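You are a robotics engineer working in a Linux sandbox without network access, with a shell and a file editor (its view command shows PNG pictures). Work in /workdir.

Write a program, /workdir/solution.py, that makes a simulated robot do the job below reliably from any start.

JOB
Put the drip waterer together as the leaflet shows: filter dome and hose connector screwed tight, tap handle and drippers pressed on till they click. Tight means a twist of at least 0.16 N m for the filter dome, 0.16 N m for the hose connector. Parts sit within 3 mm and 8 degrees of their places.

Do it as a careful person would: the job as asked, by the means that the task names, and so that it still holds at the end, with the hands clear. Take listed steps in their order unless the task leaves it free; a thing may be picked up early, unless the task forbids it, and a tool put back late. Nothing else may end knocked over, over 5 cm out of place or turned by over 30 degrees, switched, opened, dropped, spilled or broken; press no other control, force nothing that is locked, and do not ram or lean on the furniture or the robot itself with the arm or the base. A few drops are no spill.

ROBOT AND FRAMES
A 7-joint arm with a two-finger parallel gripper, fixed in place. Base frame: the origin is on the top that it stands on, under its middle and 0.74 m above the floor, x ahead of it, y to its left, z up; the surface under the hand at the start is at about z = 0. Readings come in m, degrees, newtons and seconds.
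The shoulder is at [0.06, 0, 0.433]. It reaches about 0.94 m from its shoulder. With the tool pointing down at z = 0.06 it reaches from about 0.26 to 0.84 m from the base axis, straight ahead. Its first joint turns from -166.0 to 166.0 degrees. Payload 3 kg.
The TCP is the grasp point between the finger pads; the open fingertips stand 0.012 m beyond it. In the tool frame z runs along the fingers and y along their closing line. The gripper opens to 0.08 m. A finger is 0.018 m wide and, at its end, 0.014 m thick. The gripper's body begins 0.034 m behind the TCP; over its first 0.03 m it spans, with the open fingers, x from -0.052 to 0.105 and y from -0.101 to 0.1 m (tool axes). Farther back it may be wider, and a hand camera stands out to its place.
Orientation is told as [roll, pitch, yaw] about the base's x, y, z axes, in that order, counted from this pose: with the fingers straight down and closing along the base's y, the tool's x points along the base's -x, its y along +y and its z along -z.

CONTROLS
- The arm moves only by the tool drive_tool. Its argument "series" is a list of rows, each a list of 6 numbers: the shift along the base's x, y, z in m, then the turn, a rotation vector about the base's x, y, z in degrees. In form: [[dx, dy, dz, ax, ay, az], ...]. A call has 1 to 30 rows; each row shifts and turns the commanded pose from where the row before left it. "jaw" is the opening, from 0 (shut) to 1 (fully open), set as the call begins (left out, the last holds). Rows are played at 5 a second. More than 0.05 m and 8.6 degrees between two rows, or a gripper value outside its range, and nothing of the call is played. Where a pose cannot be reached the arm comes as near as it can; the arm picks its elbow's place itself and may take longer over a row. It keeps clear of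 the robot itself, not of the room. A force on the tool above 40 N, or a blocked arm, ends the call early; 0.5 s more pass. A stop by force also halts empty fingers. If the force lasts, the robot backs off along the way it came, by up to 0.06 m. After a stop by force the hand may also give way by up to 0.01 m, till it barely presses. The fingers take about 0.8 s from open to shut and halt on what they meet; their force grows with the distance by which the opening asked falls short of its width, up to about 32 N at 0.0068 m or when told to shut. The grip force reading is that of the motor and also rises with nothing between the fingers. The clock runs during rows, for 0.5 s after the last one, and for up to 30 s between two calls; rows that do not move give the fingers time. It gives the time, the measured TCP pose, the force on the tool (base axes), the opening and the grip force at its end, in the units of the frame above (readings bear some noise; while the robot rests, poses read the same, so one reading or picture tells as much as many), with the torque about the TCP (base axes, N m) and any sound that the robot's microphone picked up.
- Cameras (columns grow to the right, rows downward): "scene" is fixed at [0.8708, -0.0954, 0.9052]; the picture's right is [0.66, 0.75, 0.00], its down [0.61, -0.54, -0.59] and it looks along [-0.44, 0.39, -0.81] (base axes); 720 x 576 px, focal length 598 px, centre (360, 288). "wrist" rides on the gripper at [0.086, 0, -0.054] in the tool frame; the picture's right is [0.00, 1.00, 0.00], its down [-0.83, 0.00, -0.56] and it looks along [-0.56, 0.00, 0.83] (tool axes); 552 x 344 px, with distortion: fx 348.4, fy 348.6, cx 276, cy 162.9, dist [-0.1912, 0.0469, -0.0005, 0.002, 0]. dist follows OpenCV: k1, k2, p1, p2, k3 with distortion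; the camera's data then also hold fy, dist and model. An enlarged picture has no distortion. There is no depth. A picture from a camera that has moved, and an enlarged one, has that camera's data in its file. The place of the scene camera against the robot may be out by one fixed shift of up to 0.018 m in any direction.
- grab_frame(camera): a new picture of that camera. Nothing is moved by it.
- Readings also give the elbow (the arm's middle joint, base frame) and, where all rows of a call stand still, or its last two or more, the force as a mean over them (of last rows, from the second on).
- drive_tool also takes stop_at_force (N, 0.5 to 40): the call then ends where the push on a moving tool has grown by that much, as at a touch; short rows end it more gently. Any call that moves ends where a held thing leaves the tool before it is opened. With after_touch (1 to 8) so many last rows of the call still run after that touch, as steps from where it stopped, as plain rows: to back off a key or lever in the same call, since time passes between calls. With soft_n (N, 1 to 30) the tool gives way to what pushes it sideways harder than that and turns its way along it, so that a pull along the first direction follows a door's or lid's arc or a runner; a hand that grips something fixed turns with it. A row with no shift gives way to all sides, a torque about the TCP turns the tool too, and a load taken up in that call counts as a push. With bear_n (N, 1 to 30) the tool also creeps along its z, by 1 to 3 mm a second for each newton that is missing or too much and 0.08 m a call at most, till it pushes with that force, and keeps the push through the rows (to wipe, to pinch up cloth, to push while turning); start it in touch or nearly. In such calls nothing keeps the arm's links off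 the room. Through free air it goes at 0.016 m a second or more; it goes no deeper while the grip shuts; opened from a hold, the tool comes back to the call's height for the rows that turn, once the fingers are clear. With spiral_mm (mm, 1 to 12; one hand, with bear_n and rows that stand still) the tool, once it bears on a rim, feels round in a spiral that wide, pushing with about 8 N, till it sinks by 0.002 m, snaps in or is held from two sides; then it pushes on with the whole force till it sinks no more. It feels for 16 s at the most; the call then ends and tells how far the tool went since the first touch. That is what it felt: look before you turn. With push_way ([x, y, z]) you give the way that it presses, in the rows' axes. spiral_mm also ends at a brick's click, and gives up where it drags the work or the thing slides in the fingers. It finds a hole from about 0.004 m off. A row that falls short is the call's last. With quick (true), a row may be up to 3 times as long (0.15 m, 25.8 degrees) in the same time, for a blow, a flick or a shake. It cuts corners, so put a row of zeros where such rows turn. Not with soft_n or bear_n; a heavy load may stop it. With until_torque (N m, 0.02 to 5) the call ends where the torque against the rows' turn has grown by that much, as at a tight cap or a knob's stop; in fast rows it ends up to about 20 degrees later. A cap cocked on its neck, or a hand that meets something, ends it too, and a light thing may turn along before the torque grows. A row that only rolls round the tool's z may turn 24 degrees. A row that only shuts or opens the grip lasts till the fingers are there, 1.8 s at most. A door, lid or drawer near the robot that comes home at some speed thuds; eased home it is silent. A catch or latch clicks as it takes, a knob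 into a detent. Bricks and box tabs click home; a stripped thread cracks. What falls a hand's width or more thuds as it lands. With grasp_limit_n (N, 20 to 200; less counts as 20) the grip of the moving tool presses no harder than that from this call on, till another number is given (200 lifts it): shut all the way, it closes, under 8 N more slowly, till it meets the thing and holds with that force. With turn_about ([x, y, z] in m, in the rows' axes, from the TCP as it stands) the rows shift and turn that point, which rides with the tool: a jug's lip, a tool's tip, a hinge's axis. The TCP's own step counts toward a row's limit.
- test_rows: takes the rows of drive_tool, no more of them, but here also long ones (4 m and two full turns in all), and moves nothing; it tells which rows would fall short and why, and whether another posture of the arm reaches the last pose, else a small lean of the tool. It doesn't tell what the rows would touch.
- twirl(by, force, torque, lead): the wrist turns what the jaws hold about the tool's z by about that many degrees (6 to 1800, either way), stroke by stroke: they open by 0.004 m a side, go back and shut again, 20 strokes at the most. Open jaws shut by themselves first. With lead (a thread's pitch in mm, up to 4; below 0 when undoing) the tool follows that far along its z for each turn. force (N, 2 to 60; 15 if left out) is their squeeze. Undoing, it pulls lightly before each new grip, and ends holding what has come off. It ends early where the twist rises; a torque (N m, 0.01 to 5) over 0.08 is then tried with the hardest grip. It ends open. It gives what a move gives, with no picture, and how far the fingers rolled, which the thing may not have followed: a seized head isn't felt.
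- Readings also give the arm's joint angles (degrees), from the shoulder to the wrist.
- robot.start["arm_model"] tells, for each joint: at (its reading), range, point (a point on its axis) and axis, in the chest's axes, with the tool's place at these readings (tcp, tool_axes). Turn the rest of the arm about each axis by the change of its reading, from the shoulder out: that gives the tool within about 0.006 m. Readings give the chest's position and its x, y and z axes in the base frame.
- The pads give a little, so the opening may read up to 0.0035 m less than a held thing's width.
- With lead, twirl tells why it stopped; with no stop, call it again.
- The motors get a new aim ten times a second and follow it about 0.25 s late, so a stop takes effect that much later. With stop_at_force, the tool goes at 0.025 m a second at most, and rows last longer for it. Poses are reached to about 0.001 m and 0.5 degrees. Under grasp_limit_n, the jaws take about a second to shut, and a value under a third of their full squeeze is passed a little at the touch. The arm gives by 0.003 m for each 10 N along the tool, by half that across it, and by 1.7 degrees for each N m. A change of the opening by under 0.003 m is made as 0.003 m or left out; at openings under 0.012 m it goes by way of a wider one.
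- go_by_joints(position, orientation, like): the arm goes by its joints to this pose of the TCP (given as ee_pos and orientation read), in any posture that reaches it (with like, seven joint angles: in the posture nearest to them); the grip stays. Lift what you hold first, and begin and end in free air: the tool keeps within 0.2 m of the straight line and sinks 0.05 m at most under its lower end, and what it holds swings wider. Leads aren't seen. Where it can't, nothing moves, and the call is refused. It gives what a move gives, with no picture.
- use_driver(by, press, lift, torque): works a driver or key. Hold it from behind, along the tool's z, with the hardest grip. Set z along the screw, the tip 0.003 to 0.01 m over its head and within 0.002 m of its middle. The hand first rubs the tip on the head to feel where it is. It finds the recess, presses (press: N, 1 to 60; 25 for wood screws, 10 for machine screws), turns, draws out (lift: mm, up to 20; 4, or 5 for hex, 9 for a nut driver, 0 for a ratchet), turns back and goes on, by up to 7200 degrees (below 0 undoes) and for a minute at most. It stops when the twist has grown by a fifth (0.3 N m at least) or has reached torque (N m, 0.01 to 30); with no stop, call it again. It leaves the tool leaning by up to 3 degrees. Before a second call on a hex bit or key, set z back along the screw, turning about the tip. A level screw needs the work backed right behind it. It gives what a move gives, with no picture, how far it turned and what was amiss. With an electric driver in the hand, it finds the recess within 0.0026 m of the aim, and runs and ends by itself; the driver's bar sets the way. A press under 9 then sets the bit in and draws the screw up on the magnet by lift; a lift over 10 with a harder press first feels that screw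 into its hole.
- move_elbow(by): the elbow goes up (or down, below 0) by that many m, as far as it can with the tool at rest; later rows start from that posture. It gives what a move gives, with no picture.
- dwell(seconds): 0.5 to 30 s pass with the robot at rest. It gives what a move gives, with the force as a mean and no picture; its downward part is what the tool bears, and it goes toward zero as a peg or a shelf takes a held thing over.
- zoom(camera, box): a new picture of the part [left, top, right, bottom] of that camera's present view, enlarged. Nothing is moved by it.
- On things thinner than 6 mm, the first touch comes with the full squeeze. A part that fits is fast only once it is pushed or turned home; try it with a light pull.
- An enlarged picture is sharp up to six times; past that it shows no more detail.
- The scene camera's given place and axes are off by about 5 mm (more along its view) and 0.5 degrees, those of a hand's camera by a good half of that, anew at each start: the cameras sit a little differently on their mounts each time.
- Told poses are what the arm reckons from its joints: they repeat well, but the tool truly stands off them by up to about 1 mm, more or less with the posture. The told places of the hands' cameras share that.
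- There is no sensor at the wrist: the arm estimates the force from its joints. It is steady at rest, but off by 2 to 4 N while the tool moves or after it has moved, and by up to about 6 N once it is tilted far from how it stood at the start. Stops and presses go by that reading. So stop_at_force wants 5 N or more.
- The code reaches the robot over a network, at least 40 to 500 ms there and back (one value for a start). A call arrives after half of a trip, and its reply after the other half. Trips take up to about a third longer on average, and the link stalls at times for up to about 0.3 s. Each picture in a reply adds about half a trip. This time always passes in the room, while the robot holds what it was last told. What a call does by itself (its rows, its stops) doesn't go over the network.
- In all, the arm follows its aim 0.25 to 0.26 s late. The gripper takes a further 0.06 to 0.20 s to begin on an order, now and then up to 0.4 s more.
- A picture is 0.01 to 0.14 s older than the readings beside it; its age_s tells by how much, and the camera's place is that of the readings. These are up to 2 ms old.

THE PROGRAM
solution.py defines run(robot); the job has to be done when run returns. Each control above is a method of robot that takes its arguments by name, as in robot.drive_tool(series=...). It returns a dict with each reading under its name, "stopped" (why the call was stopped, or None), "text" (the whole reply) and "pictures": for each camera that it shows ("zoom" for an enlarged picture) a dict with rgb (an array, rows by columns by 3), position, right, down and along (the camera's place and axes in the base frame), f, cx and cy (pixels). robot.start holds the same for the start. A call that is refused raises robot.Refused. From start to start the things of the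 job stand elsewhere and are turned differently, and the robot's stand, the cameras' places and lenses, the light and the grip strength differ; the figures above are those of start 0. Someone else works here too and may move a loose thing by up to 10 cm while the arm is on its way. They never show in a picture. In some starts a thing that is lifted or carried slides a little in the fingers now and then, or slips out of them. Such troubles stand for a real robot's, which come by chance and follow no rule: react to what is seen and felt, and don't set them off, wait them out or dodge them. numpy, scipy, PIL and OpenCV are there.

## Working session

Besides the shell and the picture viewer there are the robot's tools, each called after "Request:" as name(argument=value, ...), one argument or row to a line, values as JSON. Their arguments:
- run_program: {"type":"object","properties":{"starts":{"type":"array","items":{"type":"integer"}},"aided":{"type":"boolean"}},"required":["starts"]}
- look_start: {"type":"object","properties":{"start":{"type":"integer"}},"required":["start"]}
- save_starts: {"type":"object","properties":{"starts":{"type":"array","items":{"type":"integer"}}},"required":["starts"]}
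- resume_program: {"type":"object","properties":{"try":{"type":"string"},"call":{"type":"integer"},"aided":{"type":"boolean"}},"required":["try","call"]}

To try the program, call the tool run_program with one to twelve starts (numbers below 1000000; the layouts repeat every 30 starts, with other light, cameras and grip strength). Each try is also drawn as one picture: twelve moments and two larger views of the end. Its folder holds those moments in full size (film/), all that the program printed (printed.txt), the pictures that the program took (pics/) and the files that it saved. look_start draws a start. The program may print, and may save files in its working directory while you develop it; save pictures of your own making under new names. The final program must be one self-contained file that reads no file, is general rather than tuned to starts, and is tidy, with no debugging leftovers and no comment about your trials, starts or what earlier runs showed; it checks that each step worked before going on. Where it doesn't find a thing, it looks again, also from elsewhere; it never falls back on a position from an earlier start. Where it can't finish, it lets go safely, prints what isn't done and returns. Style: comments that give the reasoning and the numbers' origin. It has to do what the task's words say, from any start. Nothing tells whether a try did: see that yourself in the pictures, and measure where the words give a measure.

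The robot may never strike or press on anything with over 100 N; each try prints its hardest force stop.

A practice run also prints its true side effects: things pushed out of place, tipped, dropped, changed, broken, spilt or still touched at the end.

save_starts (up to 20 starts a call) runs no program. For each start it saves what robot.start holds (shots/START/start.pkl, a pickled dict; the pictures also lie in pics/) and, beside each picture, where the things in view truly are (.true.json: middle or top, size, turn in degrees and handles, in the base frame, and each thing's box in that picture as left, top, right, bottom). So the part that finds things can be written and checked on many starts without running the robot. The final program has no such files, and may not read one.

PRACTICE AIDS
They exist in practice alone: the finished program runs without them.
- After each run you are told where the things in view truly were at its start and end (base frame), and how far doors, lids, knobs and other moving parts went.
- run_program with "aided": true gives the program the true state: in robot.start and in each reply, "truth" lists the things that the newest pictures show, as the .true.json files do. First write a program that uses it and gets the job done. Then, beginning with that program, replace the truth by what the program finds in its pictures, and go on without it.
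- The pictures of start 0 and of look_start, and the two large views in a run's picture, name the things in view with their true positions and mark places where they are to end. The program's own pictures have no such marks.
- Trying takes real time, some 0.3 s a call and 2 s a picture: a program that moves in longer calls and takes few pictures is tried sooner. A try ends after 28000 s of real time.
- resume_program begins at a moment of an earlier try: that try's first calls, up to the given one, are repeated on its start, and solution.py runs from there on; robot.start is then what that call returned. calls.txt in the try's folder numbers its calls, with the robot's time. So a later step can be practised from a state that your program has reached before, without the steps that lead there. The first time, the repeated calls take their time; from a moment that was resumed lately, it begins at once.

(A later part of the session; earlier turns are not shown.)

```bash
cd /workdir && cat src/i_plan.py src/dev.py; cat build.py lg.py; python build.py
```

```text
# ---------------------------------------------------------------------------
# Choosing how to take a part, where to set it down, and how to bring it to its seat.
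# ---------------------------------------------------------------------------

STANDOFF = 40.0     # from where the hand goes straight in
STROKE = 90.0       # how far the hand turns a screwed part between two grips
HOVER = 16.0        # between a part's foot and what it is to go on


@dataclass
class Move:
    """A pose of the tool, the posture from which it is reached in a straight line, and their cost."""
    tool: np.ndarray
    start: np.ndarray
    cost: float
    hold: Hold = None
    opening: float = None
    rest: tuple = None      # what the part is to be set down in; None if it goes to its seat
    skew: float = 0.0       # how far the closing fingers will swing it


def tight(room, enough):
    """A cost that grows as the room shrinks below `enough`."""
    return 2 * np.maximum(0, 1 - room / enough) ** 2


class Planner:
    def __init__(self, arm, bench):
        self.arm, self.bench = arm, bench
        self.whim = 0.0         # chance added to the costs, so that a new try need not repeat a failed one

    def cheapest(self, costs, work_out, most=60):
        """The best of the moves that work_out(k) gives, trying the k of least cost first."""
        costs, best = costs + self.whim * self.arm.random.uniform(size=len(costs)), None
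        for tried, k in enumerate(np.argsort(costs)):
            if not np.isfinite(costs[k]) or (best is not None and (costs[k] + 0.4 > best.cost or tried > most)):
                break
            move = work_out(k)
            if move is not None:
                move.cost += costs[k]
                best = move if best is None or move.cost < best.cost else best
        return best

    def reach(self, T, start, blocks, then=None, stroke=0.0):
        """The move from the pose `start` straight to T, if the arm can make it, go on to `then` and turn the hand."""
        best = None
        for q, cost in itertools.islice(self.arm.choices(T, blocks), 5):
            if best is not None and cost > best.cost:
                break
            ends = [follow(q, end) for end in (start, then) if end is not None]
            if all(end is not None and np.abs(end - q).max() < 40 for end in ends):
                ends = np.array(ends + [q + stroke * np.eye(7)[6]])
                cost += max(0.0, awkwardness(ends).max() - awkwardness(q))
                if joint_margin(ends).min() > 1 and arm_clearance(ends, blocks + STAND).min() > 6 and (best is None or cost < best.cost):
                    best = Move(T, ends[0], cost)
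        return best

    def grips(self, part, T, hold, pitches, sides):
        """Poses of the tool in the part's frame for that hold, and their costs."""
        standing = abs(T[2, 2]) > 0.9
        spins = [0] if not part.round else np.arange(0, 360 if hold.out else 180, 15) if standing else [0, -12, 12, -24, 24]
        spin, pitch, flip, back, side = grid(spins if hold.axis != "z" else [0], pitches, [0, 180], hold.backs, sides)
        level = heading(np.cross(T[2, :3], UP)) if part.round and not standing else 0.0
        along = {"x": turn("z", 90), "y": np.eye(4), "z": turn("x", 90)}[hold.axis]
        G = (turn("z", level + spin) @ shift(hold.out, 0, hold.height) @ along @ turn("y", pitch) @ FINGERS_DOWN
             @ turn("z", flip) @ shift(side, 0, -back))
        tool = T @ G
        tilt, slope = angle(tool[:, :3, 2], -UP), np.degrees(np.arcsin(np.abs(tool[:, 2, 1]).clip(0, 1)))
        keep = (tilt < 66) & (slope < 30)
        off_middle = (back - hold.backs[0]) / 12 + np.abs(side) / 12
        return G[keep], ((tilt / 60) ** 2 + slope / 15 + off_middle + (hold.axis == "z"))[keep]

    def settings(self, part, G, opening, rest, share=1.0):
        """For grips G, tool poses that set the part down on z = 0 in that rest; and costs, inf where none does."""
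        up = part.resting(rest, 0, 0, 0, 0)[2, :3] @ G[:, :3, :3]         # in the tool's axes
        if part.round and rest[0] % 180:                                  # it may lie on any side
            axis = G[:, 2, :3]
            side = unit(np.cross(axis, [0, 1, 0]))
            side = np.where(np.abs(axis[:, 1:2]) > 0.7, [0, 0, -1], side * -np.sign(side[:, 2:] + 1e-9))
            up = axis * np.cos(np.radians(rest[0])) + side * np.sin(np.radians(rest[0]))
        exact = np.degrees(np.arctan2(up[:, 0], -up[:, 2]))
        poses, costs = np.tile(np.eye(4), (len(G), 1, 1)), np.full(len(G), np.inf)
        most = part.lean if rest == UPRIGHT else 36.0       # on its side it settles from almost any tilt
        for lean in np.linspace(0, share * most, 5):
            tilt = exact - np.clip(exact, -lean, lean)
            todo = np.isinf(costs) & (np.abs(tilt) < 62) & (np.abs(up[:, 1]) < 0.45)
            if todo.any():
                T = (turn("y", tilt) @ FINGERS_DOWN @ turn("x", -np.degrees(np.arcsin(up[:, 1].clip(-1, 1)))))[todo]
                T = shift(z=-place(T @ inv(G[todo]), part.points)[..., 2].min(-1)) @ T
                room = hand_clearance(T, opening, [TABLE])
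                poses[todo] = T
                costs[todo] = np.where(room > 1, (tilt[todo] / 60) ** 2 + 2 * (lean / most) ** 2 + tight(room, 4), np.inf)
        return poses, costs

    def pick(self, part, T, rest, spare):
        """The best way to take the part at pose T: for setting it down in `rest`, or else for mounting it."""
        blocks = self.bench.obstacles(but=part, margin=2)
        own = [block.moved(T) for block in part.blocks]
        options = []
        for hold in part.holds:
            opening = hold.opening + spare
            if rest is None and not hold.final:
                continue
            if rest is None:
                G, costs = self.grips(part, T, hold, [0, -10, 10, -20, 20] if part.joint == "clicked" else [0], [0])
            else:
                G, costs = self.grips(part, T, hold, np.arange(-180, 180, 4), [-5, 0, 5])
                above = place(T @ G, finger_points(opening))[..., 2].min(-1) > self.bench.ground(part.middle(T)) - 8
                # Some of the lean is kept in hand, as the grip never comes out just as planned.
                G, costs = G[above], costs[above] + self.settings(part, G[above], hold.opening, rest, 0.75)[1]
            G, costs = G[costs < np.inf], costs[costs < np.inf]
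            rooms = np.min([hand_clearance(T @ G @ shift(z=-back), opening, blocks + STAND + TRUNK) for back in (0, STANDOFF)], 0)
            rooms = np.minimum(rooms, clearance(place(T @ G, PALM_POINTS), own))
            options += [(cost + tight(room, 5), grip, hold) for cost, room, grip in zip(costs, rooms, G) if room > 0.4]

        seatings = {}

        def work_out(k):
            _, grip, hold = options[k]
            move = self.reach(T @ grip, T @ grip @ shift(z=-STANDOFF), blocks, shift(z=15) @ T @ grip)
            if move is not None and rest is None:
                key = np.round(inv(grip)[:3, 2:], 2).tobytes()         # grips that differ only by a spin mount alike
                if key not in seatings:
                    seatings[key] = self.mount(part, grip, hold)
                if seatings[key] is None:
                    return None
                move.cost += seatings[key].cost
            if move is not None:
                move.hold, move.opening, move.rest = hold, hold.opening + spare, rest
            return move

        return self.cheapest(np.array([option[0] for option in options]), work_out)

    def mount(self, part, grip, hold):
        """The best way to bring the part, held in that grip, down on its seat."""
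        blocks = self.bench.obstacles(but=part, margin=2)
        seat = self.bench.seat(part)
        T = seat @ shift(z=part.drop) @ turn("z", np.arange(0, 360, 15 if part.round else 180)) @ grip
        swings = (0, -STROKE / 2, -STROKE) if part.joint == "screwed" else (0,)
        rooms = np.min([hand_clearance(seat @ turn("z", swing) @ inv(seat) @ T, hold.width + 7, blocks + STAND + TRUNK) for swing in swings], 0)
        rise = part.rise - part.drop + HOVER
        # The camera has to see the part's foot and the seat from where the hand hovers.
        eye = at(shift(z=rise) @ T, 86, 0, -54)
        mounted = [block.moved(other.pose) for other in self.bench.parts if other.mounted and other.seat[0] != part.seat[0] for block in other.blocks]
        blind = clearance(np.linspace(eye, at(seat, z=part.rise), 16).swapaxes(0, 1), mounted) < 3
        costs = np.where(rooms > 0.4, tight(rooms, 7) + 3 * blind, np.inf)
        return self.cheapest(costs, lambda k: self.reach(
            T[k], shift(z=rise) @ T[k], blocks, shift(z=STANDOFF) @ T[k], stroke=-swings[-1]))

    def spots(self, part):
        """Free spots on the mat, and their costs: least near the part, where the arm works at ease."""
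        points = place(self.bench.manifold, np.c_[(*grid(np.arange(-360, 361, 30), np.arange(-125, 141, 22)), np.full(325, MAT_TOP + 16))])
        blocks = [block for block in self.bench.obstacles(but=part) if at(block.pose, z=block.half[2])[2] > MAT_TOP + 1]
        room = clearance(points[:, None], blocks + STAND, far=100) - part.radius
        ease = length(points[:, :2] - SHOULDER[:2])
        costs = ((ease - 450) / 170) ** 2 + 2 * tight(room, 60) + length(points - part.middle()) / 300
        costs[room < 22] = np.inf
        chosen = []
        for k in np.argsort(costs):
            if np.isfinite(costs[k]) and len(chosen) < 10 and all(length(points[k] - points[j]) > 45 for j in chosen):
                chosen.append(k)
        return points[chosen] * [1, 1, 0] + [0, 0, MAT_TOP], costs[chosen]

    def put(self, part, grip, hold, rest):
        """The best way to set the held part down in that rest, where its next step can be taken."""
        opening = hold.opening
        (pose,), (cost,) = self.settings(part, grip[None], opening, rest)
        if np.isinf(cost):
            return None
        blocks = self.bench.obstacles(but=part, margin=4)
        points, costs = self.spots(part)
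        k, yaw = grid(np.arange(len(points)), np.arange(0, 360, 20))
        T = shift(*points[k].T) @ turn("z", yaw) @ shift(*-part.middle(pose @ inv(grip))[:2]) @ pose
        others = [block for block in blocks if at(block.pose, z=block.half[2])[2] > MAT_TOP + 1] + STAND + TRUNK
        rooms = np.min([hand_clearance(T @ shift(z=-back), opening, others) for back in (0, STANDOFF)], 0)
        costs = np.where(rooms > 5, costs[k] + tight(rooms, 20), np.inf)

        def work_out(k):
            move = self.reach(T[k], shift(z=25) @ T[k], blocks, T[k] @ shift(z=-STANDOFF))
            if move is not None and (rest != UPRIGHT or not part.round):
                then = self.take(part, self.settled(part, T[k] @ inv(grip), rest), last_resort=False)
                if then is None:
                    return None
                move.cost += then.cost
            return move

        return self.cheapest(costs, work_out, most=60 if rest == UPRIGHT and part.round else 6)

    def settled(self, part, T, rest):
        """The pose that the part settles in when it is let go at T on the mat."""
        middle = part.middle(T)
        still = part.resting(rest, 0, 0, 0, 0)
        axis = 2 if rest[0] % 180 else 0
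        return part.resting(rest, heading(T[:3, axis]) - heading(still[:3, axis]), middle[0], middle[1], MAT_TOP)

    def take(self, part, T, last_resort=True):
        """The pick that brings the part at pose T nearest to its seat."""
        standing = part.tilt(T) < 15
        aims = [(None, 0)] * int(standing) + [(UPRIGHT, 0)] * int(last_resort or not standing)
        if last_resort and len(part.rests) > 1:
            # Else it is first laid down where it is easier to take. At the end of the arm's reach the
            # hand has no choice of direction; then the closing fingers swing the part into line.
            aims += [(part.rests[1], skew) for skew in (0, 12, -12, 24, -24, 36, -36)]
        for rest, skew in aims:
            move = self.pick(part, part.skewed(T, skew), rest, spare=abs(skew) / 3)
            if move is not None:
                move.skew = skew
                return move
        return None


import time as _time, pickle as _pickle
VERBOSE = True
_LOG = []
def note(*a):
    if not _LOG: _LOG.append(open('log.txt', 'w'))
    print(*a, file=_LOG[0], flush=True)
def log(*a):
    note(*[np.round(x, 2).tolist() if isinstance(x, (np.ndarray, float, np.floating)) else x for x in a])
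def trace(control, arguments, r):
    if not VERBOSE: return
    a = {k: v for k, v in arguments.items() if k not in ('series', 'position', 'orientation', 'like')}
    extra = [l for l in r['text'].split('\n') if not l.startswith(('clock', 'ee_pos', 'orientation', 'force:', 'mean force', 'wrist_torque', 'grip_width', 'finger_force', 'joint', 'elbow', 'chest', 'stop'))]
    s = ''
    if 'series' in arguments: s = (np.sum(arguments['series'], 0) * [1000, 1000, 1000, 1, 1, 1]).round(1).tolist()
    if 'like' in arguments: s = 'dq %.1f' % np.abs(np.array(arguments['like']) - r['joint angles']).max()
    note('   .', r['clock'], control[:5], s, a or '', (np.array(r['ee_pos']) * 1000).round(1).tolist(), r['orientation'], 'F', r['force'], 'T', r['wrist_torque'], 'w', round(r['grip_width'] * 1000, 1), r['finger_force'], (r['stopped'] or '')[:48], extra or '')
SHOW = [0]
def show(tag, sights, x, up=1):
    if SHOW is None: return
    pics = []
    for s in sights:
        if not any(s.picture is p for p in pics): pics.append(s.picture)
    p = pics[-1]
    im = np.ascontiguousarray(np.clip(p.raw, 0, 255).astype(np.uint8)[:, :, ::-1])
    for s in sights:
        if s.picture is p:
            for u in p.lens(place(s.view(x), s.outline(x)[0])): cv2.circle(im, tuple(int(k) for k in np.rint(u)), 0, (255, 0, 255), -1)
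    SHOW[0] += 1
    cv2.putText(im, f'{SHOW[0]} {tag} ' + ' '.join(f'{s.support:.2f}/{s.count}' for s in sights if s.picture is p), (3, 14), 0, .45, (0, 255, 255), 1)
    cv2.imwrite(f'dbg_{SHOW[0]:03d}_{tag.replace(" ", "_")}.jpg', im)
def save_state(job, tag):
    b = job.bench
    _pickle.dump(dict(M=b.manifold, corr=job.eyes.correction, mat=job.eyes.mat, mount=job.eyes.mount, lens=(job.eyes.lens.size, job.eyes.lens.f, job.eyes.lens.centre), parts=[(p.pose, p.sure, p.mounted) for p in b.parts],
                      held=None if b.held is None else b.parts.index(b.held), grip=b.grip, hold=None if b.held is None else b.held.holds.index(job.hold)), open(f'state_{tag}.pkl', 'wb'))
    note('STATE', tag, 'clock', job.arm.reply['clock'])
def load_state(robot):
    import base64
    st = _pickle.loads(base64.b64decode(STATE))
    job = Job.__new__(Job); job.hold = job.home = None; job.arm = Arm(robot); e = job.eyes = Eyes.__new__(Eyes)
    e.arm, e.mount, e.correction, e.mat = job.arm, st['mount'], st['corr'], st['mat']
    e.lens = Picture.__new__(Picture); e.lens.size, e.lens.f, e.lens.centre = st['lens']
    b = job.bench = e.bench = Bench(st['M']); job.planner = Planner(job.arm, b)
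    for p, v in zip(b.parts, st['parts']): p.pose, p.sure, p.mounted = v
    if st['held'] is not None:
        b.held = b.parts[st['held']]; job.hold = b.held.holds[st['hold']]; job.carry(st['grip'])
    return job
def keep(tag, picture):
    SHOW[0] += 1
    im = np.ascontiguousarray(np.clip(picture.raw, 0, 255).astype(np.uint8)[:, :, ::-1]); cv2.putText(im, f'{SHOW[0]} {tag}', (3, 14), 0, .45, (0, 255, 255), 1)
    cv2.imwrite(f'dbg_{SHOW[0]:03d}_{tag.replace(" ", "_")}.jpg', im)
    p = {k: getattr(picture, k) for k in ('told', 'pose', 'f', 'centre', 'opening', 'tool')}; p['raw'] = np.uint8(np.clip(picture.raw + .5, 0, 255)); p['mat'] = (picture.raw / picture.rgb)[np.isfinite(picture.raw / picture.rgb).all(-1)][0]
    _pickle.dump(p, open(f'dbg_{SHOW[0]:03d}.pkl', 'wb'))
import sys,re,glob,base64
# python build.py [extra dev main] [state.pkl]   |  python build.py final
files=sorted(glob.glob('src/?_*.py'))
if sys.argv[1:]==['final']:
    s=''.join(open(f).read() for f in files)
    s=''.join(l for l in s.splitlines(True) if not l.rstrip().endswith('# DEV')).rstrip()+'\n'
else:
    k=[i for i,f in enumerate(files) if 'a_geo' in f][0]
    s=''.join(open(f).read() for f in files[:k+1]+['src/dev.py']+files[k+1:])
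    if len(sys.argv)>2: s+='\nSTATE = %r\n'%base64.b64encode(open(sys.argv[2],'rb').read())
    if len(sys.argv)>1: s+=open(sys.argv[1]).read()
open('solution.py','w').write(s); compile(s,'solution.py','exec'); print(len(s.splitlines()),'lines')
import sys,re
# compact view of log.txt: python lg.py run [from_clock] [to_clock] ; skips go_by/dwell lines unless -a
a=[x for x in sys.argv[1:] if x[0]!='-']; t0=float(a[1]) if len(a)>1 else 0; t1=float(a[2]) if len(a)>2 else 1e9; t=0
for l in open(f'runs/{a[0]}/printed.txt'):
    l=l.rstrip()
    if l.startswith('   . '):
        t=float(l.split()[1])
        if '-q' in sys.argv or ('-a' not in sys.argv and l.split()[2] in('go_by','dwell') and 'stopped' not in l): continue
        l=re.sub(r'\[.stop(ped|s so).*','',l); l=re.sub(r'the force on the tool changed.*','F',l); l=l.replace('0.0, ','0,').replace(', ',',').replace('-0,','0,').replace("'",'')
    if t0<=t<=t1: print(l[:330])
1772 lines
```

```bash
cd /workdir && sed -i "s#printed.txt#log.txt#" lg.py && cat src/b_kin.py src/e_see.py
```

```text
# ---------------------------------------------------------------------------
# The arm's kinematics. The lengths are the distances between the joint axes
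# that robot.start["arm_model"] tells; the joints turn about z y z y z y z.
# ---------------------------------------------------------------------------

SHOULDER = np.array([60.0, 0.0, 433.0])
UPPER_ARM = np.array([82.5, 0.0, 316.0])
FOREARM = np.array([-82.5, 0.0, 384.0])
WRIST_TO_TCP = np.array([-88.0, 0.0, 207.0])
JOINT_LOW = np.array([-164.0, -99.0, -164.0, 6.0, -164.0, -33.0, -209.0])
JOINT_HIGH = np.array([164.0, 99.0, 164.0, 174.0, 164.0, 179.0, 119.0])
FINGERS_DOWN = turn("y", 180.0)      # the pose that the robot calls orientation [0, 0, 0]


def link_frames(q):
    """Frames of the upper arm, the forearm, the two wrist links and the tool at joint angles q."""
    q = np.moveaxis(np.asarray(q, float), -1, 0)
    upper = shift(*SHOULDER) @ turn("z", q[0]) @ turn("y", q[1]) @ turn("z", q[2])
    fore = upper @ shift(*UPPER_ARM) @ turn("y", q[3])
    wrist = fore @ shift(*FOREARM) @ turn("z", q[4])
    bent = wrist @ turn("y", q[5])
    return upper, fore, wrist, bent, bent @ shift(*WRIST_TO_TCP) @ turn("z", q[6])


def tool_pose(q):
    return link_frames(q)[-1]


def joint_margin(q):
    return np.minimum(q - JOINT_LOW, JOINT_HIGH - q)


def postures(T, last=np.arange(-204.0, 116.0, 4.0)):
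    """Joint angles (n, 7) that reach the tool pose T, in closed form for each angle of the last joint."""
    bent = T @ turn("z", -last) @ shift(*-WRIST_TO_TCP)
    w = np.einsum("nji,nj->ni", bent[:, :3, :3], bent[:, :3, 3] - SHOULDER)
    a, b = length(UPPER_ARM), length(FOREARM)
    cosine = (length(w) ** 2 - a * a - b * b) / (2 * a * b)
    elbow = np.degrees(np.arccos(np.clip(cosine, -1, 1))) + angle(UPPER_ARM, FOREARM)
    u = turn("y", -elbow)[:, :3, :3] @ UPPER_ARM + FOREARM
    sine = -w[:, 1] / u[:, 0]
    ok = (np.abs(cosine) < 1) & (np.abs(sine) < 1)
    bent, w, u, elbow, last = bent[ok], w[ok], u[ok], elbow[ok], last[ok]
    roll = np.degrees(np.arcsin(sine[ok]))
    found = []
    for q5 in (roll, wrap(180 - roll)):
        q6 = wrap(np.degrees(np.arctan2(u[:, 0] * np.cos(np.radians(q5)), u[:, 2]) - np.arctan2(w[:, 0], w[:, 2])))
        R = bent @ turn("y", -q6) @ turn("z", -q5) @ turn("y", -elbow)
        q1, q2 = heading(R[:, :2, 2]), angle(R[:, :3, 2], UP)
        q3 = np.degrees(np.arctan2(R[:, 2, 1], -R[:, 2, 0]))
        found.append(np.c_[q1, q2, q3, elbow, q5, q6, last])
        found.append(np.c_[wrap(q1 + 180), -q2, wrap(q3 + 180), elbow, q5, q6, last])
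    q = np.vstack(found)
    return q[joint_margin(q).min(1) > 2]


def follow(q, T):
    """The posture at pose T that the least joint motion from q leads to, as in a straight move; or None."""
    q = np.array(q, float)
    weight = np.r_[np.ones(3), np.full(3, 4.0)]       # one degree counts as 4 mm
    for _ in range(25):
        upper, fore, wrist, bent, tool = link_frames(q)
        error = difference(tool, T) * weight
        if length(error) < 0.1:
            return q if joint_margin(q).min() > 1 else None
        axes = np.array([UP, turn("z", q[0])[:3, 1], upper[:3, 2], fore[:3, 1], wrist[:3, 2], bent[:3, 1], tool[:3, 2]])
        levers = tool[:3, 3] - np.array([F[:3, 3] for F in (upper, upper, upper, fore, wrist, wrist, tool)])
        J = (np.c_[np.radians(np.cross(axes, levers)), axes] * weight).T
        dq = J.T @ np.linalg.solve(J @ J.T + 0.02 * np.eye(6), error)
        q += dq / max(1.0, np.abs(dq).max() / 8)
    return None


def awkwardness(q):
    """Low for postures with the elbow up, a plain wrist and room left in every joint."""
    cramped = np.sum(np.maximum(0, 1 - joint_margin(q) / [30, 20, 30, 12, 30, 20, 30]) ** 2, -1)
    straight = np.maximum(0, 1 - (q[..., 3] - 27) / 25) ** 2
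    return 4 * cramped + 2 * straight + (q[..., 2] / 70) ** 2 + (q[..., 4] / 110) ** 2


# ---------------------------------------------------------------------------
# What the robot has to keep clear of, and its own shape.
# ---------------------------------------------------------------------------

@dataclass
class Block:
    """A box, or a cylinder round its z, with its middle at `pose`."""
    pose: np.ndarray
    half: np.ndarray
    round: bool = False

    def __post_init__(self):
        self.back, self.span = inv(self.pose), length(self.half)

    def moved(self, T, grown=0.0):
        return Block(T @ self.pose, self.half + grown, self.round)

    def distance(self, points):
        """From the surface; below zero inside."""
        p = np.abs(self.back[:3, :3] @ points.reshape(-1, 3).T + self.back[:3, 3:])
        if self.round:
            p = np.array([np.sqrt(p[0] ** 2 + p[1] ** 2), p[2]])
        d = p - self.half[-len(p):, None]
        return (np.sqrt((np.maximum(d, 0) ** 2).sum(0)) + np.minimum(d.max(0), 0)).reshape(points.shape[:-1])

    def skin(self, spacing):
        """Points all over the surface."""
        counts = np.ceil(2 * self.half / spacing).astype(int) + 1
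        p = np.stack(grid(*[np.linspace(-1, 1, n) for n in counts]), -1)
        p = p[np.abs(p).max(1) > 0.999]
        if self.round:
            p[:, :2] = unit(p[:, :2]) * np.abs(p[:, :2]).max(1, keepdims=True)
        return place(self.pose, p * self.half)


def box(xs, ys, zs):
    low, high = np.array([xs, ys, zs], float).T
    return Block(shift(*(low + high) / 2), (high - low) / 2)


def post(radius, z0, z1, x=0.0, y=0.0):
    return Block(shift(x, y, (z0 + z1) / 2), np.array([radius, radius, (z1 - z0) / 2]), True)


# The hand in its own axes: the robot's description, refined from a side view of the hand.
CAMERA_HOUSING = Block(shift(93.5, 0, -67.5) @ turn("y", -34.1), np.array([13.0, 17.0, 13.0]))
PALM = [
    box((-20, 20), (-102, 102), (-60, -34)),
    box((-29, 29), (-102, 102), (-107, -60)),
    box((-45, 45), (-102, 102), (-155, -107)),
    box((-52, -29), (-19, 19), (-84, -47)),
    Block(shift(57, 0, -86) @ turn("y", -23.0), np.array([32.0, 6.0, 6.0])),
    CAMERA_HOUSING,
]
PALM_POINTS = np.vstack([b.skin(s) for b, s in zip(PALM, (14, 22, 35, 14, 16, 13))])
# One finger with its pad at y = 0; the corners of its tip are cut off by 3 mm.
FINGER = [box((-6, 6), (0, 14), (9, 12)), box((-9, 9), (0, 14.5), (-8, 9)),
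          box((-10, 10), (0, 21), (-20, -8)), box((-11, 11), (0, 27), (-34, -20))]
FINGER_POINTS = np.vstack([b.skin(s) for b, s in zip(FINGER, (7, 9, 12, 14))])
# Balls round the links: the link's number in link_frames, the middle there, the radius.
LINK_BALLS = [(1, (0, 0, 0), 95), (1, (-82, 0, 120), 70), (1, (-82, 0, 220), 70), (2, (0, 0, -90), 85),
              (2, (0, 45, 0), 70), (2, (0, -45, 0), 70), (3, (-88, 0, -15), 65), (3, (-88, 0, 55), 50)]
# The robot's stand as the scene camera shows it: foot, plate and the pole on the plate; then the trunk.
STAND = [post(100, 0, 60), box((-220, 140), (-140, 220), (55, 103)), post(50, 100, 1500, -185, 165)]
TRUNK = [post(78, 100, 300, 60), box((-95, 60), (-95, 95), (100, 200)), post(115, 300, 500, 60)]


def finger_points(opening):
    one = FINGER_POINTS + [0, opening / 2, 0]
    return np.vstack([one, one * [1, -1, 1]])


def clearance(points, blocks, radii=0.0, far=55.0):
    """For each set of points (..., n, 3), its least distance from the blocks, up to `far`."""
    shape = points.shape[:-2]
    points = points.reshape((-1,) + points.shape[-2:])
    middle = points.mean(1)
    reach = (length(points - middle[:, None]) + radii).max(1)
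    least = np.full(len(points), far)
    # Most blocks are too far off to matter, which the ball round each of them shows cheaply.
    apart = length(middle[:, None] - np.reshape([block.pose[:3, 3] for block in blocks], (-1, 3))) - reach[:, None]
    for block, gap in zip(blocks, apart.min(0, initial=np.inf)):
        if gap - block.span < far:
            near = block.distance(middle) - reach < least
            if near.any():
                least[near] = np.minimum(least[near], (block.distance(points[near]) - radii).min(-1))
    return least.reshape(shape)


def hand_clearance(T, opening, blocks):
    """The palm counts as 2 mm thicker, as its shape is known less well than the fingers'."""
    return np.minimum(clearance(place(T, finger_points(opening)), blocks),
                      clearance(place(T, PALM_POINTS), blocks) - 2)


def arm_clearance(q, blocks):
    """The links' distance from the blocks, and the hand's from the forearm and the upper arm."""
    frames = link_frames(q)
    balls = np.stack([at(frames[link], *middle) for link, middle, _ in LINK_BALLS], -2)
    radii = np.array([radius for _, _, radius in LINK_BALLS], float)
    corners = place(frames[-1], [(100, 0, -70), (0, 90, -60), (0, -90, -60), (0, 90, -140), (0, -90, -140)])
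    own = np.concatenate([balls[..., :4, :], place(frames[0], [(0, 0, 150), (0, 0, 250)])], -2)
    folded = length(corners[..., None, :] - own[..., None, :, :]).min((-1, -2)) - 90
    return np.minimum(clearance(balls, blocks, radii), folded)


# ---------------------------------------------------------------------------
# Pictures, colours, and fitting a known shape to its outline.
# ---------------------------------------------------------------------------

def ramp(value, none, full):
    return np.clip((value - none) / (full - none), 0, 1)


# How well a pixel suits a colour, from 0 to 1. The picture is balanced so that the mat is a
# neutral grey of brightness v = 1; a = log(red / green) and b = log(blue / green). The limits lie
# midway between the things' measured colours: wood (0.25, -0.35), brass (0.3, -1.2), the handle
# (0.7, -0.7), red (1.0, -0.05), green (-0.7, -0.6), the dome (-0.2, 0.25), the base plate (-0.2, -0.1),
# white (0.04, 0.02) and black (0.04, 0.07).
COLOURS = {
    "red": lambda a, b, v: np.minimum(ramp(a, 0.35, 0.7), ramp(b + 0.42 * a, -0.06, 0.06)),
    "orange": lambda a, b, v: np.minimum(ramp(a + 0.22 * b, 0.2, 0.4), ramp(b + 0.42 * a, 0.06, -0.06)),
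    "yellow": lambda a, b, v: np.minimum(ramp(-b - a, 0.15, 0.5), ramp(a, -0.25, -0.05)),
    "green": lambda a, b, v: np.minimum(ramp(-a, 0.25, 0.55), ramp(-b, 0.2, 0.45)),
    "blue": lambda a, b, v: ramp(b - 0.6 * a, 0.06, 0.2),
    "black": lambda a, b, v: ramp(v, 1.0, 0.65) * ramp(b + a / 2, 0.01, 0.06) * ramp(np.hypot(a - 0.04, b - 0.07), 0.16, 0.1),
    "white": lambda a, b, v: ramp(v + 6 * np.minimum(a, 0.05), 1.15, 1.55) * ramp(np.hypot(a - 0.04, b - 0.02), 0.14, 0.08),
    "plate": lambda a, b, v: np.minimum(ramp(-a, 0.05, 0.15), ramp(v, 0.95, 0.8)) * (b < 0.03) * (a > -0.45),
    "dark": lambda a, b, v: ramp(v, 1.4, 0.7),
}


class Picture:
    """An undistorted picture. `told` is its camera's pose as told, `pose` as we believe it."""

    def __init__(self, raw, correction=np.eye(4), mat=None, opening=None, tool=None):
        self.told = frame(np.c_[raw["right"], raw["down"], raw["along"]], 1000 * np.array(raw["position"]))
        self.pose = self.told @ correction
        self.f, self.centre = raw["f"], np.array([raw["cx"], raw["cy"]]) - 0.5
        self.raw = cv2.GaussianBlur(np.asarray(raw["rgb"], np.float32), (0, 0), 0.9)
        self.size = self.raw.shape[:2]
        self.opening, self.tool = opening, tool
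        self.balance(np.median(self.raw, (0, 1)).mean() * np.ones(3) if mat is None else mat)

    def balance(self, mat):
        self.rgb = self.raw / np.float32(mat)
        logs = np.log(self.rgb + 0.065)       # the offset calms the grain in dark pixels
        self.tones = logs[..., 0] - logs[..., 1], logs[..., 2] - logs[..., 1], self.rgb.mean(-1)
        self.maps = {}

    def colour(self, name):
        if name not in self.maps:
            self.maps[name] = COLOURS[name](*self.tones).astype(np.float32)
        return self.maps[name]

    def lens(self, points):
        """Pixels of points that are told in the camera's axes."""
        return self.f * points[..., :2] / np.maximum(points[..., 2:], 1.0) + self.centre

    def pixels(self, points):
        return self.lens(place(inv(self.pose), points))

    def scale(self, point):
        """Pixels for each millimetre at the point."""
        return self.f / max(1.0, at(inv(self.pose), *point)[2])

    def on_level(self, pixels, z):
        rays = (pixels - self.centre) / self.f @ self.pose[:3, :2].T + self.pose[:3, 2]
        return self.pose[:3, 3] + rays * (z - self.pose[2, 3]) / np.minimum(rays[..., 2:], -1e-3)

    def inside(self, pixels, border=0):
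        return ((pixels >= border) & (pixels <= np.array(self.size[::-1]) - 1 - border)).all(-1)

    def sample(self, image, pixels):
        return map_coordinates(image, [pixels[..., 1], pixels[..., 0]], order=1, mode="nearest")

    def paint(self, pieces, view):
        """The mask of convex pieces whose frame stands at `view` in the camera's axes."""
        mask = np.zeros(self.size, np.uint8)
        for piece in pieces:
            points = place(view, piece)
            if (points[:, 2] > 5).sum() >= 3:
                corners = np.clip(self.lens(points[points[:, 2] > 5]), -8000, 8000)
                cv2.fillConvexPoly(mask, cv2.convexHull(np.rint(16 * corners).astype(np.int32)), 1, shift=4)
        return mask


def lathe(*profile, sides=32):
    """The convex solid that the (radius, height) pairs sweep round z."""
    a = np.arange(sides) * 2 * np.pi / sides
    return np.vstack([np.c_[r * np.cos(a), r * np.sin(a), np.full(sides, float(z))] for r, z in profile])


def brick(half_x, half_y, z0, z1, edge=0.0):
    """A box round z whose edges are rounded with the radius `edge`."""
    signs = np.stack(grid([-1, 1], [-1, 1], [-1, 1]), -1)
    ways = unit(np.stack(grid([0, 1], [0, 1], [0, 1]), -1)[1:].astype(float))
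    corner = np.array([half_x, half_y, (z1 - z0) / 2]) - edge + edge * ways
    return np.unique((signs[:, None] * corner).reshape(-1, 3), axis=0) + [0, 0, (z0 + z1) / 2]


def grown(mask, pixels):
    return cv2.dilate(mask, np.ones((2 * int(pixels) + 1,) * 2, np.uint8))


@dataclass
class Sight:
    """A shape in a picture. view(x) is its pose in the camera's axes, given the unknowns x."""
    picture: Picture
    pieces: list
    colour: str
    view: object
    hidden: np.ndarray = None
    support: float = 0.0        # the share of the outline that lay on an edge in the last fit
    count: int = 0

    def outline(self, x):
        """Points of the shape on its visible outline, and the outward normals in the picture."""
        picture, view = self.picture, self.view(x)
        points, normals = [], []
        for piece in self.pieces:
            pixels = picture.lens(place(view, piece))
            hull = cv2.convexHull(pixels.astype(np.float32), returnPoints=False)[:, 0]
            sides = pixels[np.roll(hull, -1)] - pixels[hull]
            ends = np.cumsum(length(sides))
            marks = np.linspace(0, ends[-1], int(np.clip(ends[-1] / 4, 8, 200)), endpoint=False)
            i = np.searchsorted(ends, marks, side="right")
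            share = 1 - (ends[i] - marks) / length(sides)[i]
            points.append(piece[hull[i]] + share[:, None] * (piece[np.roll(hull, -1)[i]] - piece[hull[i]]))
            normals.append(unit(sides[i, ::-1] * [1, -1]))
        points, normals = np.vstack(points), np.vstack(normals)
        pixels = picture.lens(place(view, points))
        keep = picture.inside(pixels, 4) & (picture.sample(picture.paint(self.pieces, view), pixels + 2 * normals) == 0)
        if self.hidden is not None:
            keep &= picture.sample(self.hidden, pixels) == 0
        return points[keep], normals[keep]

    def edges(self, x, reach):
        """For points on the outline, where the edge of the colour lies within `reach` mm of each."""
        picture, view = self.picture, self.view(x)
        points, normals = self.outline(x)
        seen = place(view, points)
        mm = np.median(seen[:, 2]) / picture.f if len(points) else 1.0
        n = int(np.clip(reach / mm, 2, 60))
        offsets = np.arange(-n - 4, n + 5)
        lines = picture.lens(seen)[:, None] + offsets[:, None] * normals[:, None]
        colour = picture.sample(picture.colour(self.colour), lines)
        rgb = np.stack([picture.sample(picture.rgb[..., k], lines) for k in range(3)], -1)
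        # The colour tells which edge it is; the steepest change of the picture tells just where.
        fall = (colour[:, :-8] + colour[:, 2:-6] - colour[:, 6:-2] - colour[:, 8:]) / 2
        slope = length(rgb[:, 2:] - rgb[:, :-2])
        merit = (np.maximum(fall, 0) + 0.04 * colour[:, 1:-7]) * np.sqrt(slope[:, 3:-3])
        merit *= np.exp(-0.5 * (offsets[4:-4] / (n + 1)) ** 2)
        peak = (slope[:, 3:-3] >= slope[:, 2:-4]) & (slope[:, 3:-3] >= slope[:, 4:-2])
        row, k = np.arange(len(points)), np.argmax(merit * peak, 1)
        before, top, after = (slope[row, k + j] for j in (2, 3, 4))
        found = k - n + 0.5 * (after - before) / np.maximum(2 * top - before - after, 1e-6)
        weight = ramp((merit * peak)[row, k], 0.005, 0.1) * ramp(top, 0.02, 0.06)
        return points, normals, picture.lens(seen) + np.clip(found, -n - 1, n + 1)[:, None] * normals, weight, mm


def fit(sights, spread, reach, x=None):
    """The unknowns that lay the shapes' outlines on the pictures' edges.

    `spread` is how far from zero each unknown is expected to be, and `reach` how far off
    (in mm) the outlines may be at first. Returns the unknowns and their remaining spread.
    """
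    spread = np.asarray(spread, float)
    x = np.zeros(len(spread)) if x is None else x.copy()
    for far in np.r_[np.geomspace(reach, 0.7, 5), 0.7]:
        found = [sight.edges(x, far) for sight in sights]

        def misses(x):
            return [np.sum((s.picture.lens(place(s.view(x), points)) - edge) * normals, -1) * mm
                    for s, (points, normals, edge, _, mm) in zip(sights, found)]

        # Neighbouring points share their errors, so an outline counts as 40 points of 0.15 mm at most.
        trust = np.concatenate([w * min(1.0, 40 / max(len(w), 1)) / max(0.15, 0.5 * mm) ** 2 for *_, w, mm in found])
        soft = np.concatenate([np.full(len(w), max(far / 3, 0.8 * mm)) for *_, w, mm in found])
        r = np.concatenate(misses(x))
        J = np.stack([(np.concatenate(misses(x + 0.01 * e)) - r) / 0.01 for e in np.eye(len(x))], -1)
        dx = np.zeros(len(x))
        for _ in range(4):
            w = trust / (1 + ((r + J @ dx) / soft) ** 2) ** 2
            H = J.T @ (w[:, None] * J) + np.diag(spread ** -2)
            dx = -np.linalg.solve(H, J.T @ (w * r) + x / spread ** 2)
        x = x + dx
    for sight, miss, (*_, w, mm) in zip(sights, misses(x), found):
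        sight.count = len(w)
        sight.support = float(np.mean((np.abs(miss) < max(0.45, mm)) * np.minimum(1, 3 * w))) if len(w) else 0.0
    return x, np.sqrt(np.diag(np.linalg.inv(H)))
```

Request:
run_program(
  starts=[0,1],
)

```text
start 0: the program ran to its end; ended at 491 s after 446 calls; force stops 0; side effects: none; picture: runs/020_start0/film.png
truly, at the start (base frame, m): sealing ring middle [0.19, 0.37, 0.021], turned 0.0 degrees; filter cartridge middle [0.138, 0.43, 0.032], turned 65.0 degrees; filter dome middle [0.079, 0.389, 0.038], turned -7.0 degrees; hose connector middle [0.255, 0.229, 0.021], turned 42.0 degrees; tap handle middle [0.69, 0.203, 0.016], turned 43.0 degrees; red dripper middle [0.72, 0.319, 0.018], turned 126.0 degrees; black dripper middle [0.703, 0.414, 0.018], turned 0.0 degrees; green dripper middle [0.823, 0.364, 0.018], turned -11.0 degrees; white dripper middle [0.787, 0.412, 0.018], turned -9.0 degrees; waterer leaflet middle [0.44, 0.585, 0.134], turned 0.0 degrees; drip manifold middle [0.44, 0.31, 0.039], turned 0.0 degrees; watering board middle [0.44, 0.315, 0.009], turned 0.0 degrees
truly, at the end (base frame, m): sealing ring middle [0.42, 0.31, 0.057], turned 1.0 degrees; filter cartridge middle [0.42, 0.312, 0.081], turned 66.0 degrees; filter dome middle [0.471, 0.136, 0.029], turned 119.0 degrees; tap handle middle [0.69, 0.203, 0.016], turned 43.0 degrees; red dripper middle [0.724, 0.321, 0.018], turned 28.0 degrees; black dripper middle [0.703, 0.417, 0.018], turned 98.0 degrees; green dripper middle [0.823, 0.368, 0.018], turned 87.0 degrees; white dripper middle [0.787, 0.415, 0.018], turned 89.0 degrees; drip manifold middle [0.44, 0.31, 0.039], turned 0.0 degrees; watering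 board middle [0.44, 0.315, 0.009], turned 0.0 degrees; waterer leaflet middle [0.44, 0.585, 0.134], turned 0.0 degrees
the filter dome does not go on; trying again
things have moved round the filter dome; trying again
things have moved round the filter dome; trying again
the filter dome could not be measured; trying again
the filter dome could not be measured; trying again
the filter dome could not be measured; trying again
things have moved round the filter dome; trying again
the filter dome could not be measured; trying again
Stopped: the filter dome could not be fitted. Not fitted: filter dome, hose connector, tap handle, red dripper, black dripper, green dripper, white dripper

start 1: the program ran to its end; ended at 1258 s after 766 calls; force stops 0; side effects: none; picture: runs/020_start1/film.png
truly, at the start (base frame, m): sealing ring middle [0.552, 0.028, 0.021], turned -135.0 degrees; filter cartridge middle [0.628, 0.163, 0.032], turned -125.0 degrees; filter dome middle [0.611, 0.099, 0.038], turned -56.0 degrees; hose connector middle [0.296, 0.063, 0.021], turned -103.0 degrees; tap handle middle [0.402, 0.123, 0.016], turned 109.0 degrees; red dripper middle [0.15, -0.308, 0.018], turned -56.0 degrees; black dripper middle [0.075, -0.382, 0.017], turned -108.0 degrees; green dripper middle [0.407, -0.233, 0.018], turned 156.0 degrees; white dripper middle [0.126, -0.417, 0.017], turned -104.0 degrees; drip manifold middle [0.332, -0.106, 0.039], turned -135.0 degrees; waterer leaflet middle [0.527, -0.301, 0.134], turned -135.0 degrees; watering board middle [0.336, -0.11, 0.009], turned -135.0 degrees
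truly, at the end (base frame, m): sealing ring middle [0.346, -0.092, 0.056], turned 88.0 degrees; filter dome middle [0.345, -0.092, 0.088], turned 162.0 degrees; hose connector middle [0.434, -0.004, 0.072], turned 75.0 degrees; tap handle middle [0.393, -0.044, 0.07], turned -135.0 degrees; red dripper middle [0.299, -0.139, 0.067], turned 13.0 degrees; black dripper middle [0.274, -0.163, 0.067], turned 81.0 degrees; green dripper middle [0.249, -0.188, 0.067], turned -151.0 degrees; white dripper middle [0.224, -0.213, 0.067], turned 63.0 degrees; drip manifold middle [0.331, -0.106, 0.039], turned -135.0 degrees; watering board middle [0.335, -0.11, 0.009], turned -135.0 degrees; waterer leaflet middle [0.527, -0.301, 0.134], turned -135.0 degrees
The drip waterer is put together.
```

```bash
cd /workdir; python lg.py 020_start0 -q | grep -v guess | cut -c1-200 | head -70
```

```text
manifold score 62.29
manifold score 43.96
calibration [-0.4, -0.73, -6.97, -0.16, 0.28, 0.42] [-4.55, 0.41, -0.09, -0.05] 0.26 [0.79, 1.0, 0.97, 1.0, 0.9, 1.0, 0.79, 1.0, 0.97, 0.0, 0.99, 0.0]
located sealing ring [190.19, 370.68, 20.85] tilt 0.18 heading -132.25
take sealing ring x None 0.18 1.22 0
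recheck [0.98, 0.95, 0.99] [-0.11, 0.19, -0.16, -0.09, -0.05, 0.57]
pick error [0.17, -0.17, 0.47, -0.16, 0.17, 0.04]
in hand sealing ring 0.94 [0.3, 0.71, 0.32, 0.17, 0.01, -0.33]
in hand sealing ring 1.0 [-0.19, -0.28, -0.05, 0.17, -0.02, -0.63]
seat [0.44, 0.38, 0.01] [0.08, 0.13, 0.2] 1.0 14
STATE hover0 clock 81.0
touch 16.03
seated? sealing ring [-0.05, -0.6, -0.39, -0.06, -0.04, -0.43] 0.99 114
STATE done1 clock 88.2
located filter cartridge [138.25, 431.74, 30.83] tilt 0.23 heading -115.22
take filter cartridge x None 0.23 0.25 0
recheck [0.96, 0.94, 0.9] [0.52, -0.06, -0.0, -0.13, 0.08, -0.59]
pick error [-0.05, -0.51, 0.43, -0.29, -0.32, 0.11]
in hand filter cartridge 0.73 [-0.24, 0.45, 0.33, -0.34, 1.12, -0.02]
in hand filter cartridge 0.67 [0.2, 0.05, 0.0, 0.02, 0.63, 0.05]
seat [-0.43, -0.47, -0.17] [0.04, 0.05, 0.08] 1.0 97
STATE hover1 clock 117.0
touch 9.8
bear 7.8
push 11 3.2
push 16 -1.7
press 15 0.2
seated? filter cartridge [0.66, 0.12, -1.44, -0.56, -0.29, -0.5] 0.46 98
seated? filter cartridge [0.68, 0.18, -1.5, -0.58, -0.31, -1.03] 0.43 98
seated? filter cartridge [0.66, 0.39, 12.12, -0.69, -0.31, -1.94] 0.46 86
seated? filter cartridge [0.11, 0.26, -1.66, -1.07, -0.07, 0.36] 0.61 121
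STATE done2 clock 145.6
located filter dome [78.91, 389.5, 36.02] tilt 0.67 heading -5.38
take filter dome x None 0.67 0.28 0
recheck [0.87, 0.83, 0.68] [0.14, 0.11, -0.52, -0.05, -0.4, -1.42]
pick error [0.21, 0.13, -0.0, -0.12, -0.04, 0.04]
in hand filter dome 0.95 [0.68, -0.18, -2.08, 0.06, -0.52, -0.41]
in hand filter dome 0.95 [0.15, -0.05, -0.35, -0.4, 0.61, -0.29]
seat [0.0, 0.0, 0.0] [1.0, 1.0, 0.2] 0.0 0
STATE hover2 clock 174.8
touch 10.12
bear 10.12
spiral 10.12
TROUBLE the filter dome does not go on
in hand filter dome 0.91 [-22.05, -0.42, -7.82, 1.73, -37.18, 0.15]
put 16.39 37.2
located filter dome [471.31, 137.13, 29.4] tilt 107.39 heading -120.85
take filter dome x (0, 0) 31.39 3.78 0
recheck [0.8, 0.73, 0.39] [0.09, -0.27, -0.3, 2.74, 4.85, 1.78]
TROUBLE things have moved round the filter dome
located filter dome [469.19, 139.68, 22.25] tilt 100.33 heading -118.95
take filter dome x (0, 0) 48.33 4.19 0
recheck [0.6, 0.53, 0.2] [-0.48, -0.22, 0.04, -2.69, -8.75, -2.64]
TROUBLE things have moved round the filter dome
TROUBLE the filter dome could not be measured
TROUBLE the filter dome could not be measured
TROUBLE the filter dome could not be measured
located filter dome [469.38, 136.18, 24.78] tilt 104.94 heading -121.04
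take filter dome x (0, 0) 52.94 3.99 0
recheck [0.33, 0.57, 0.14] [1.27, 0.1, 2.79, 0.78, -3.44, -1.08]
TROUBLE things have moved round the filter dome
TROUBLE the filter dome could not be measured
```

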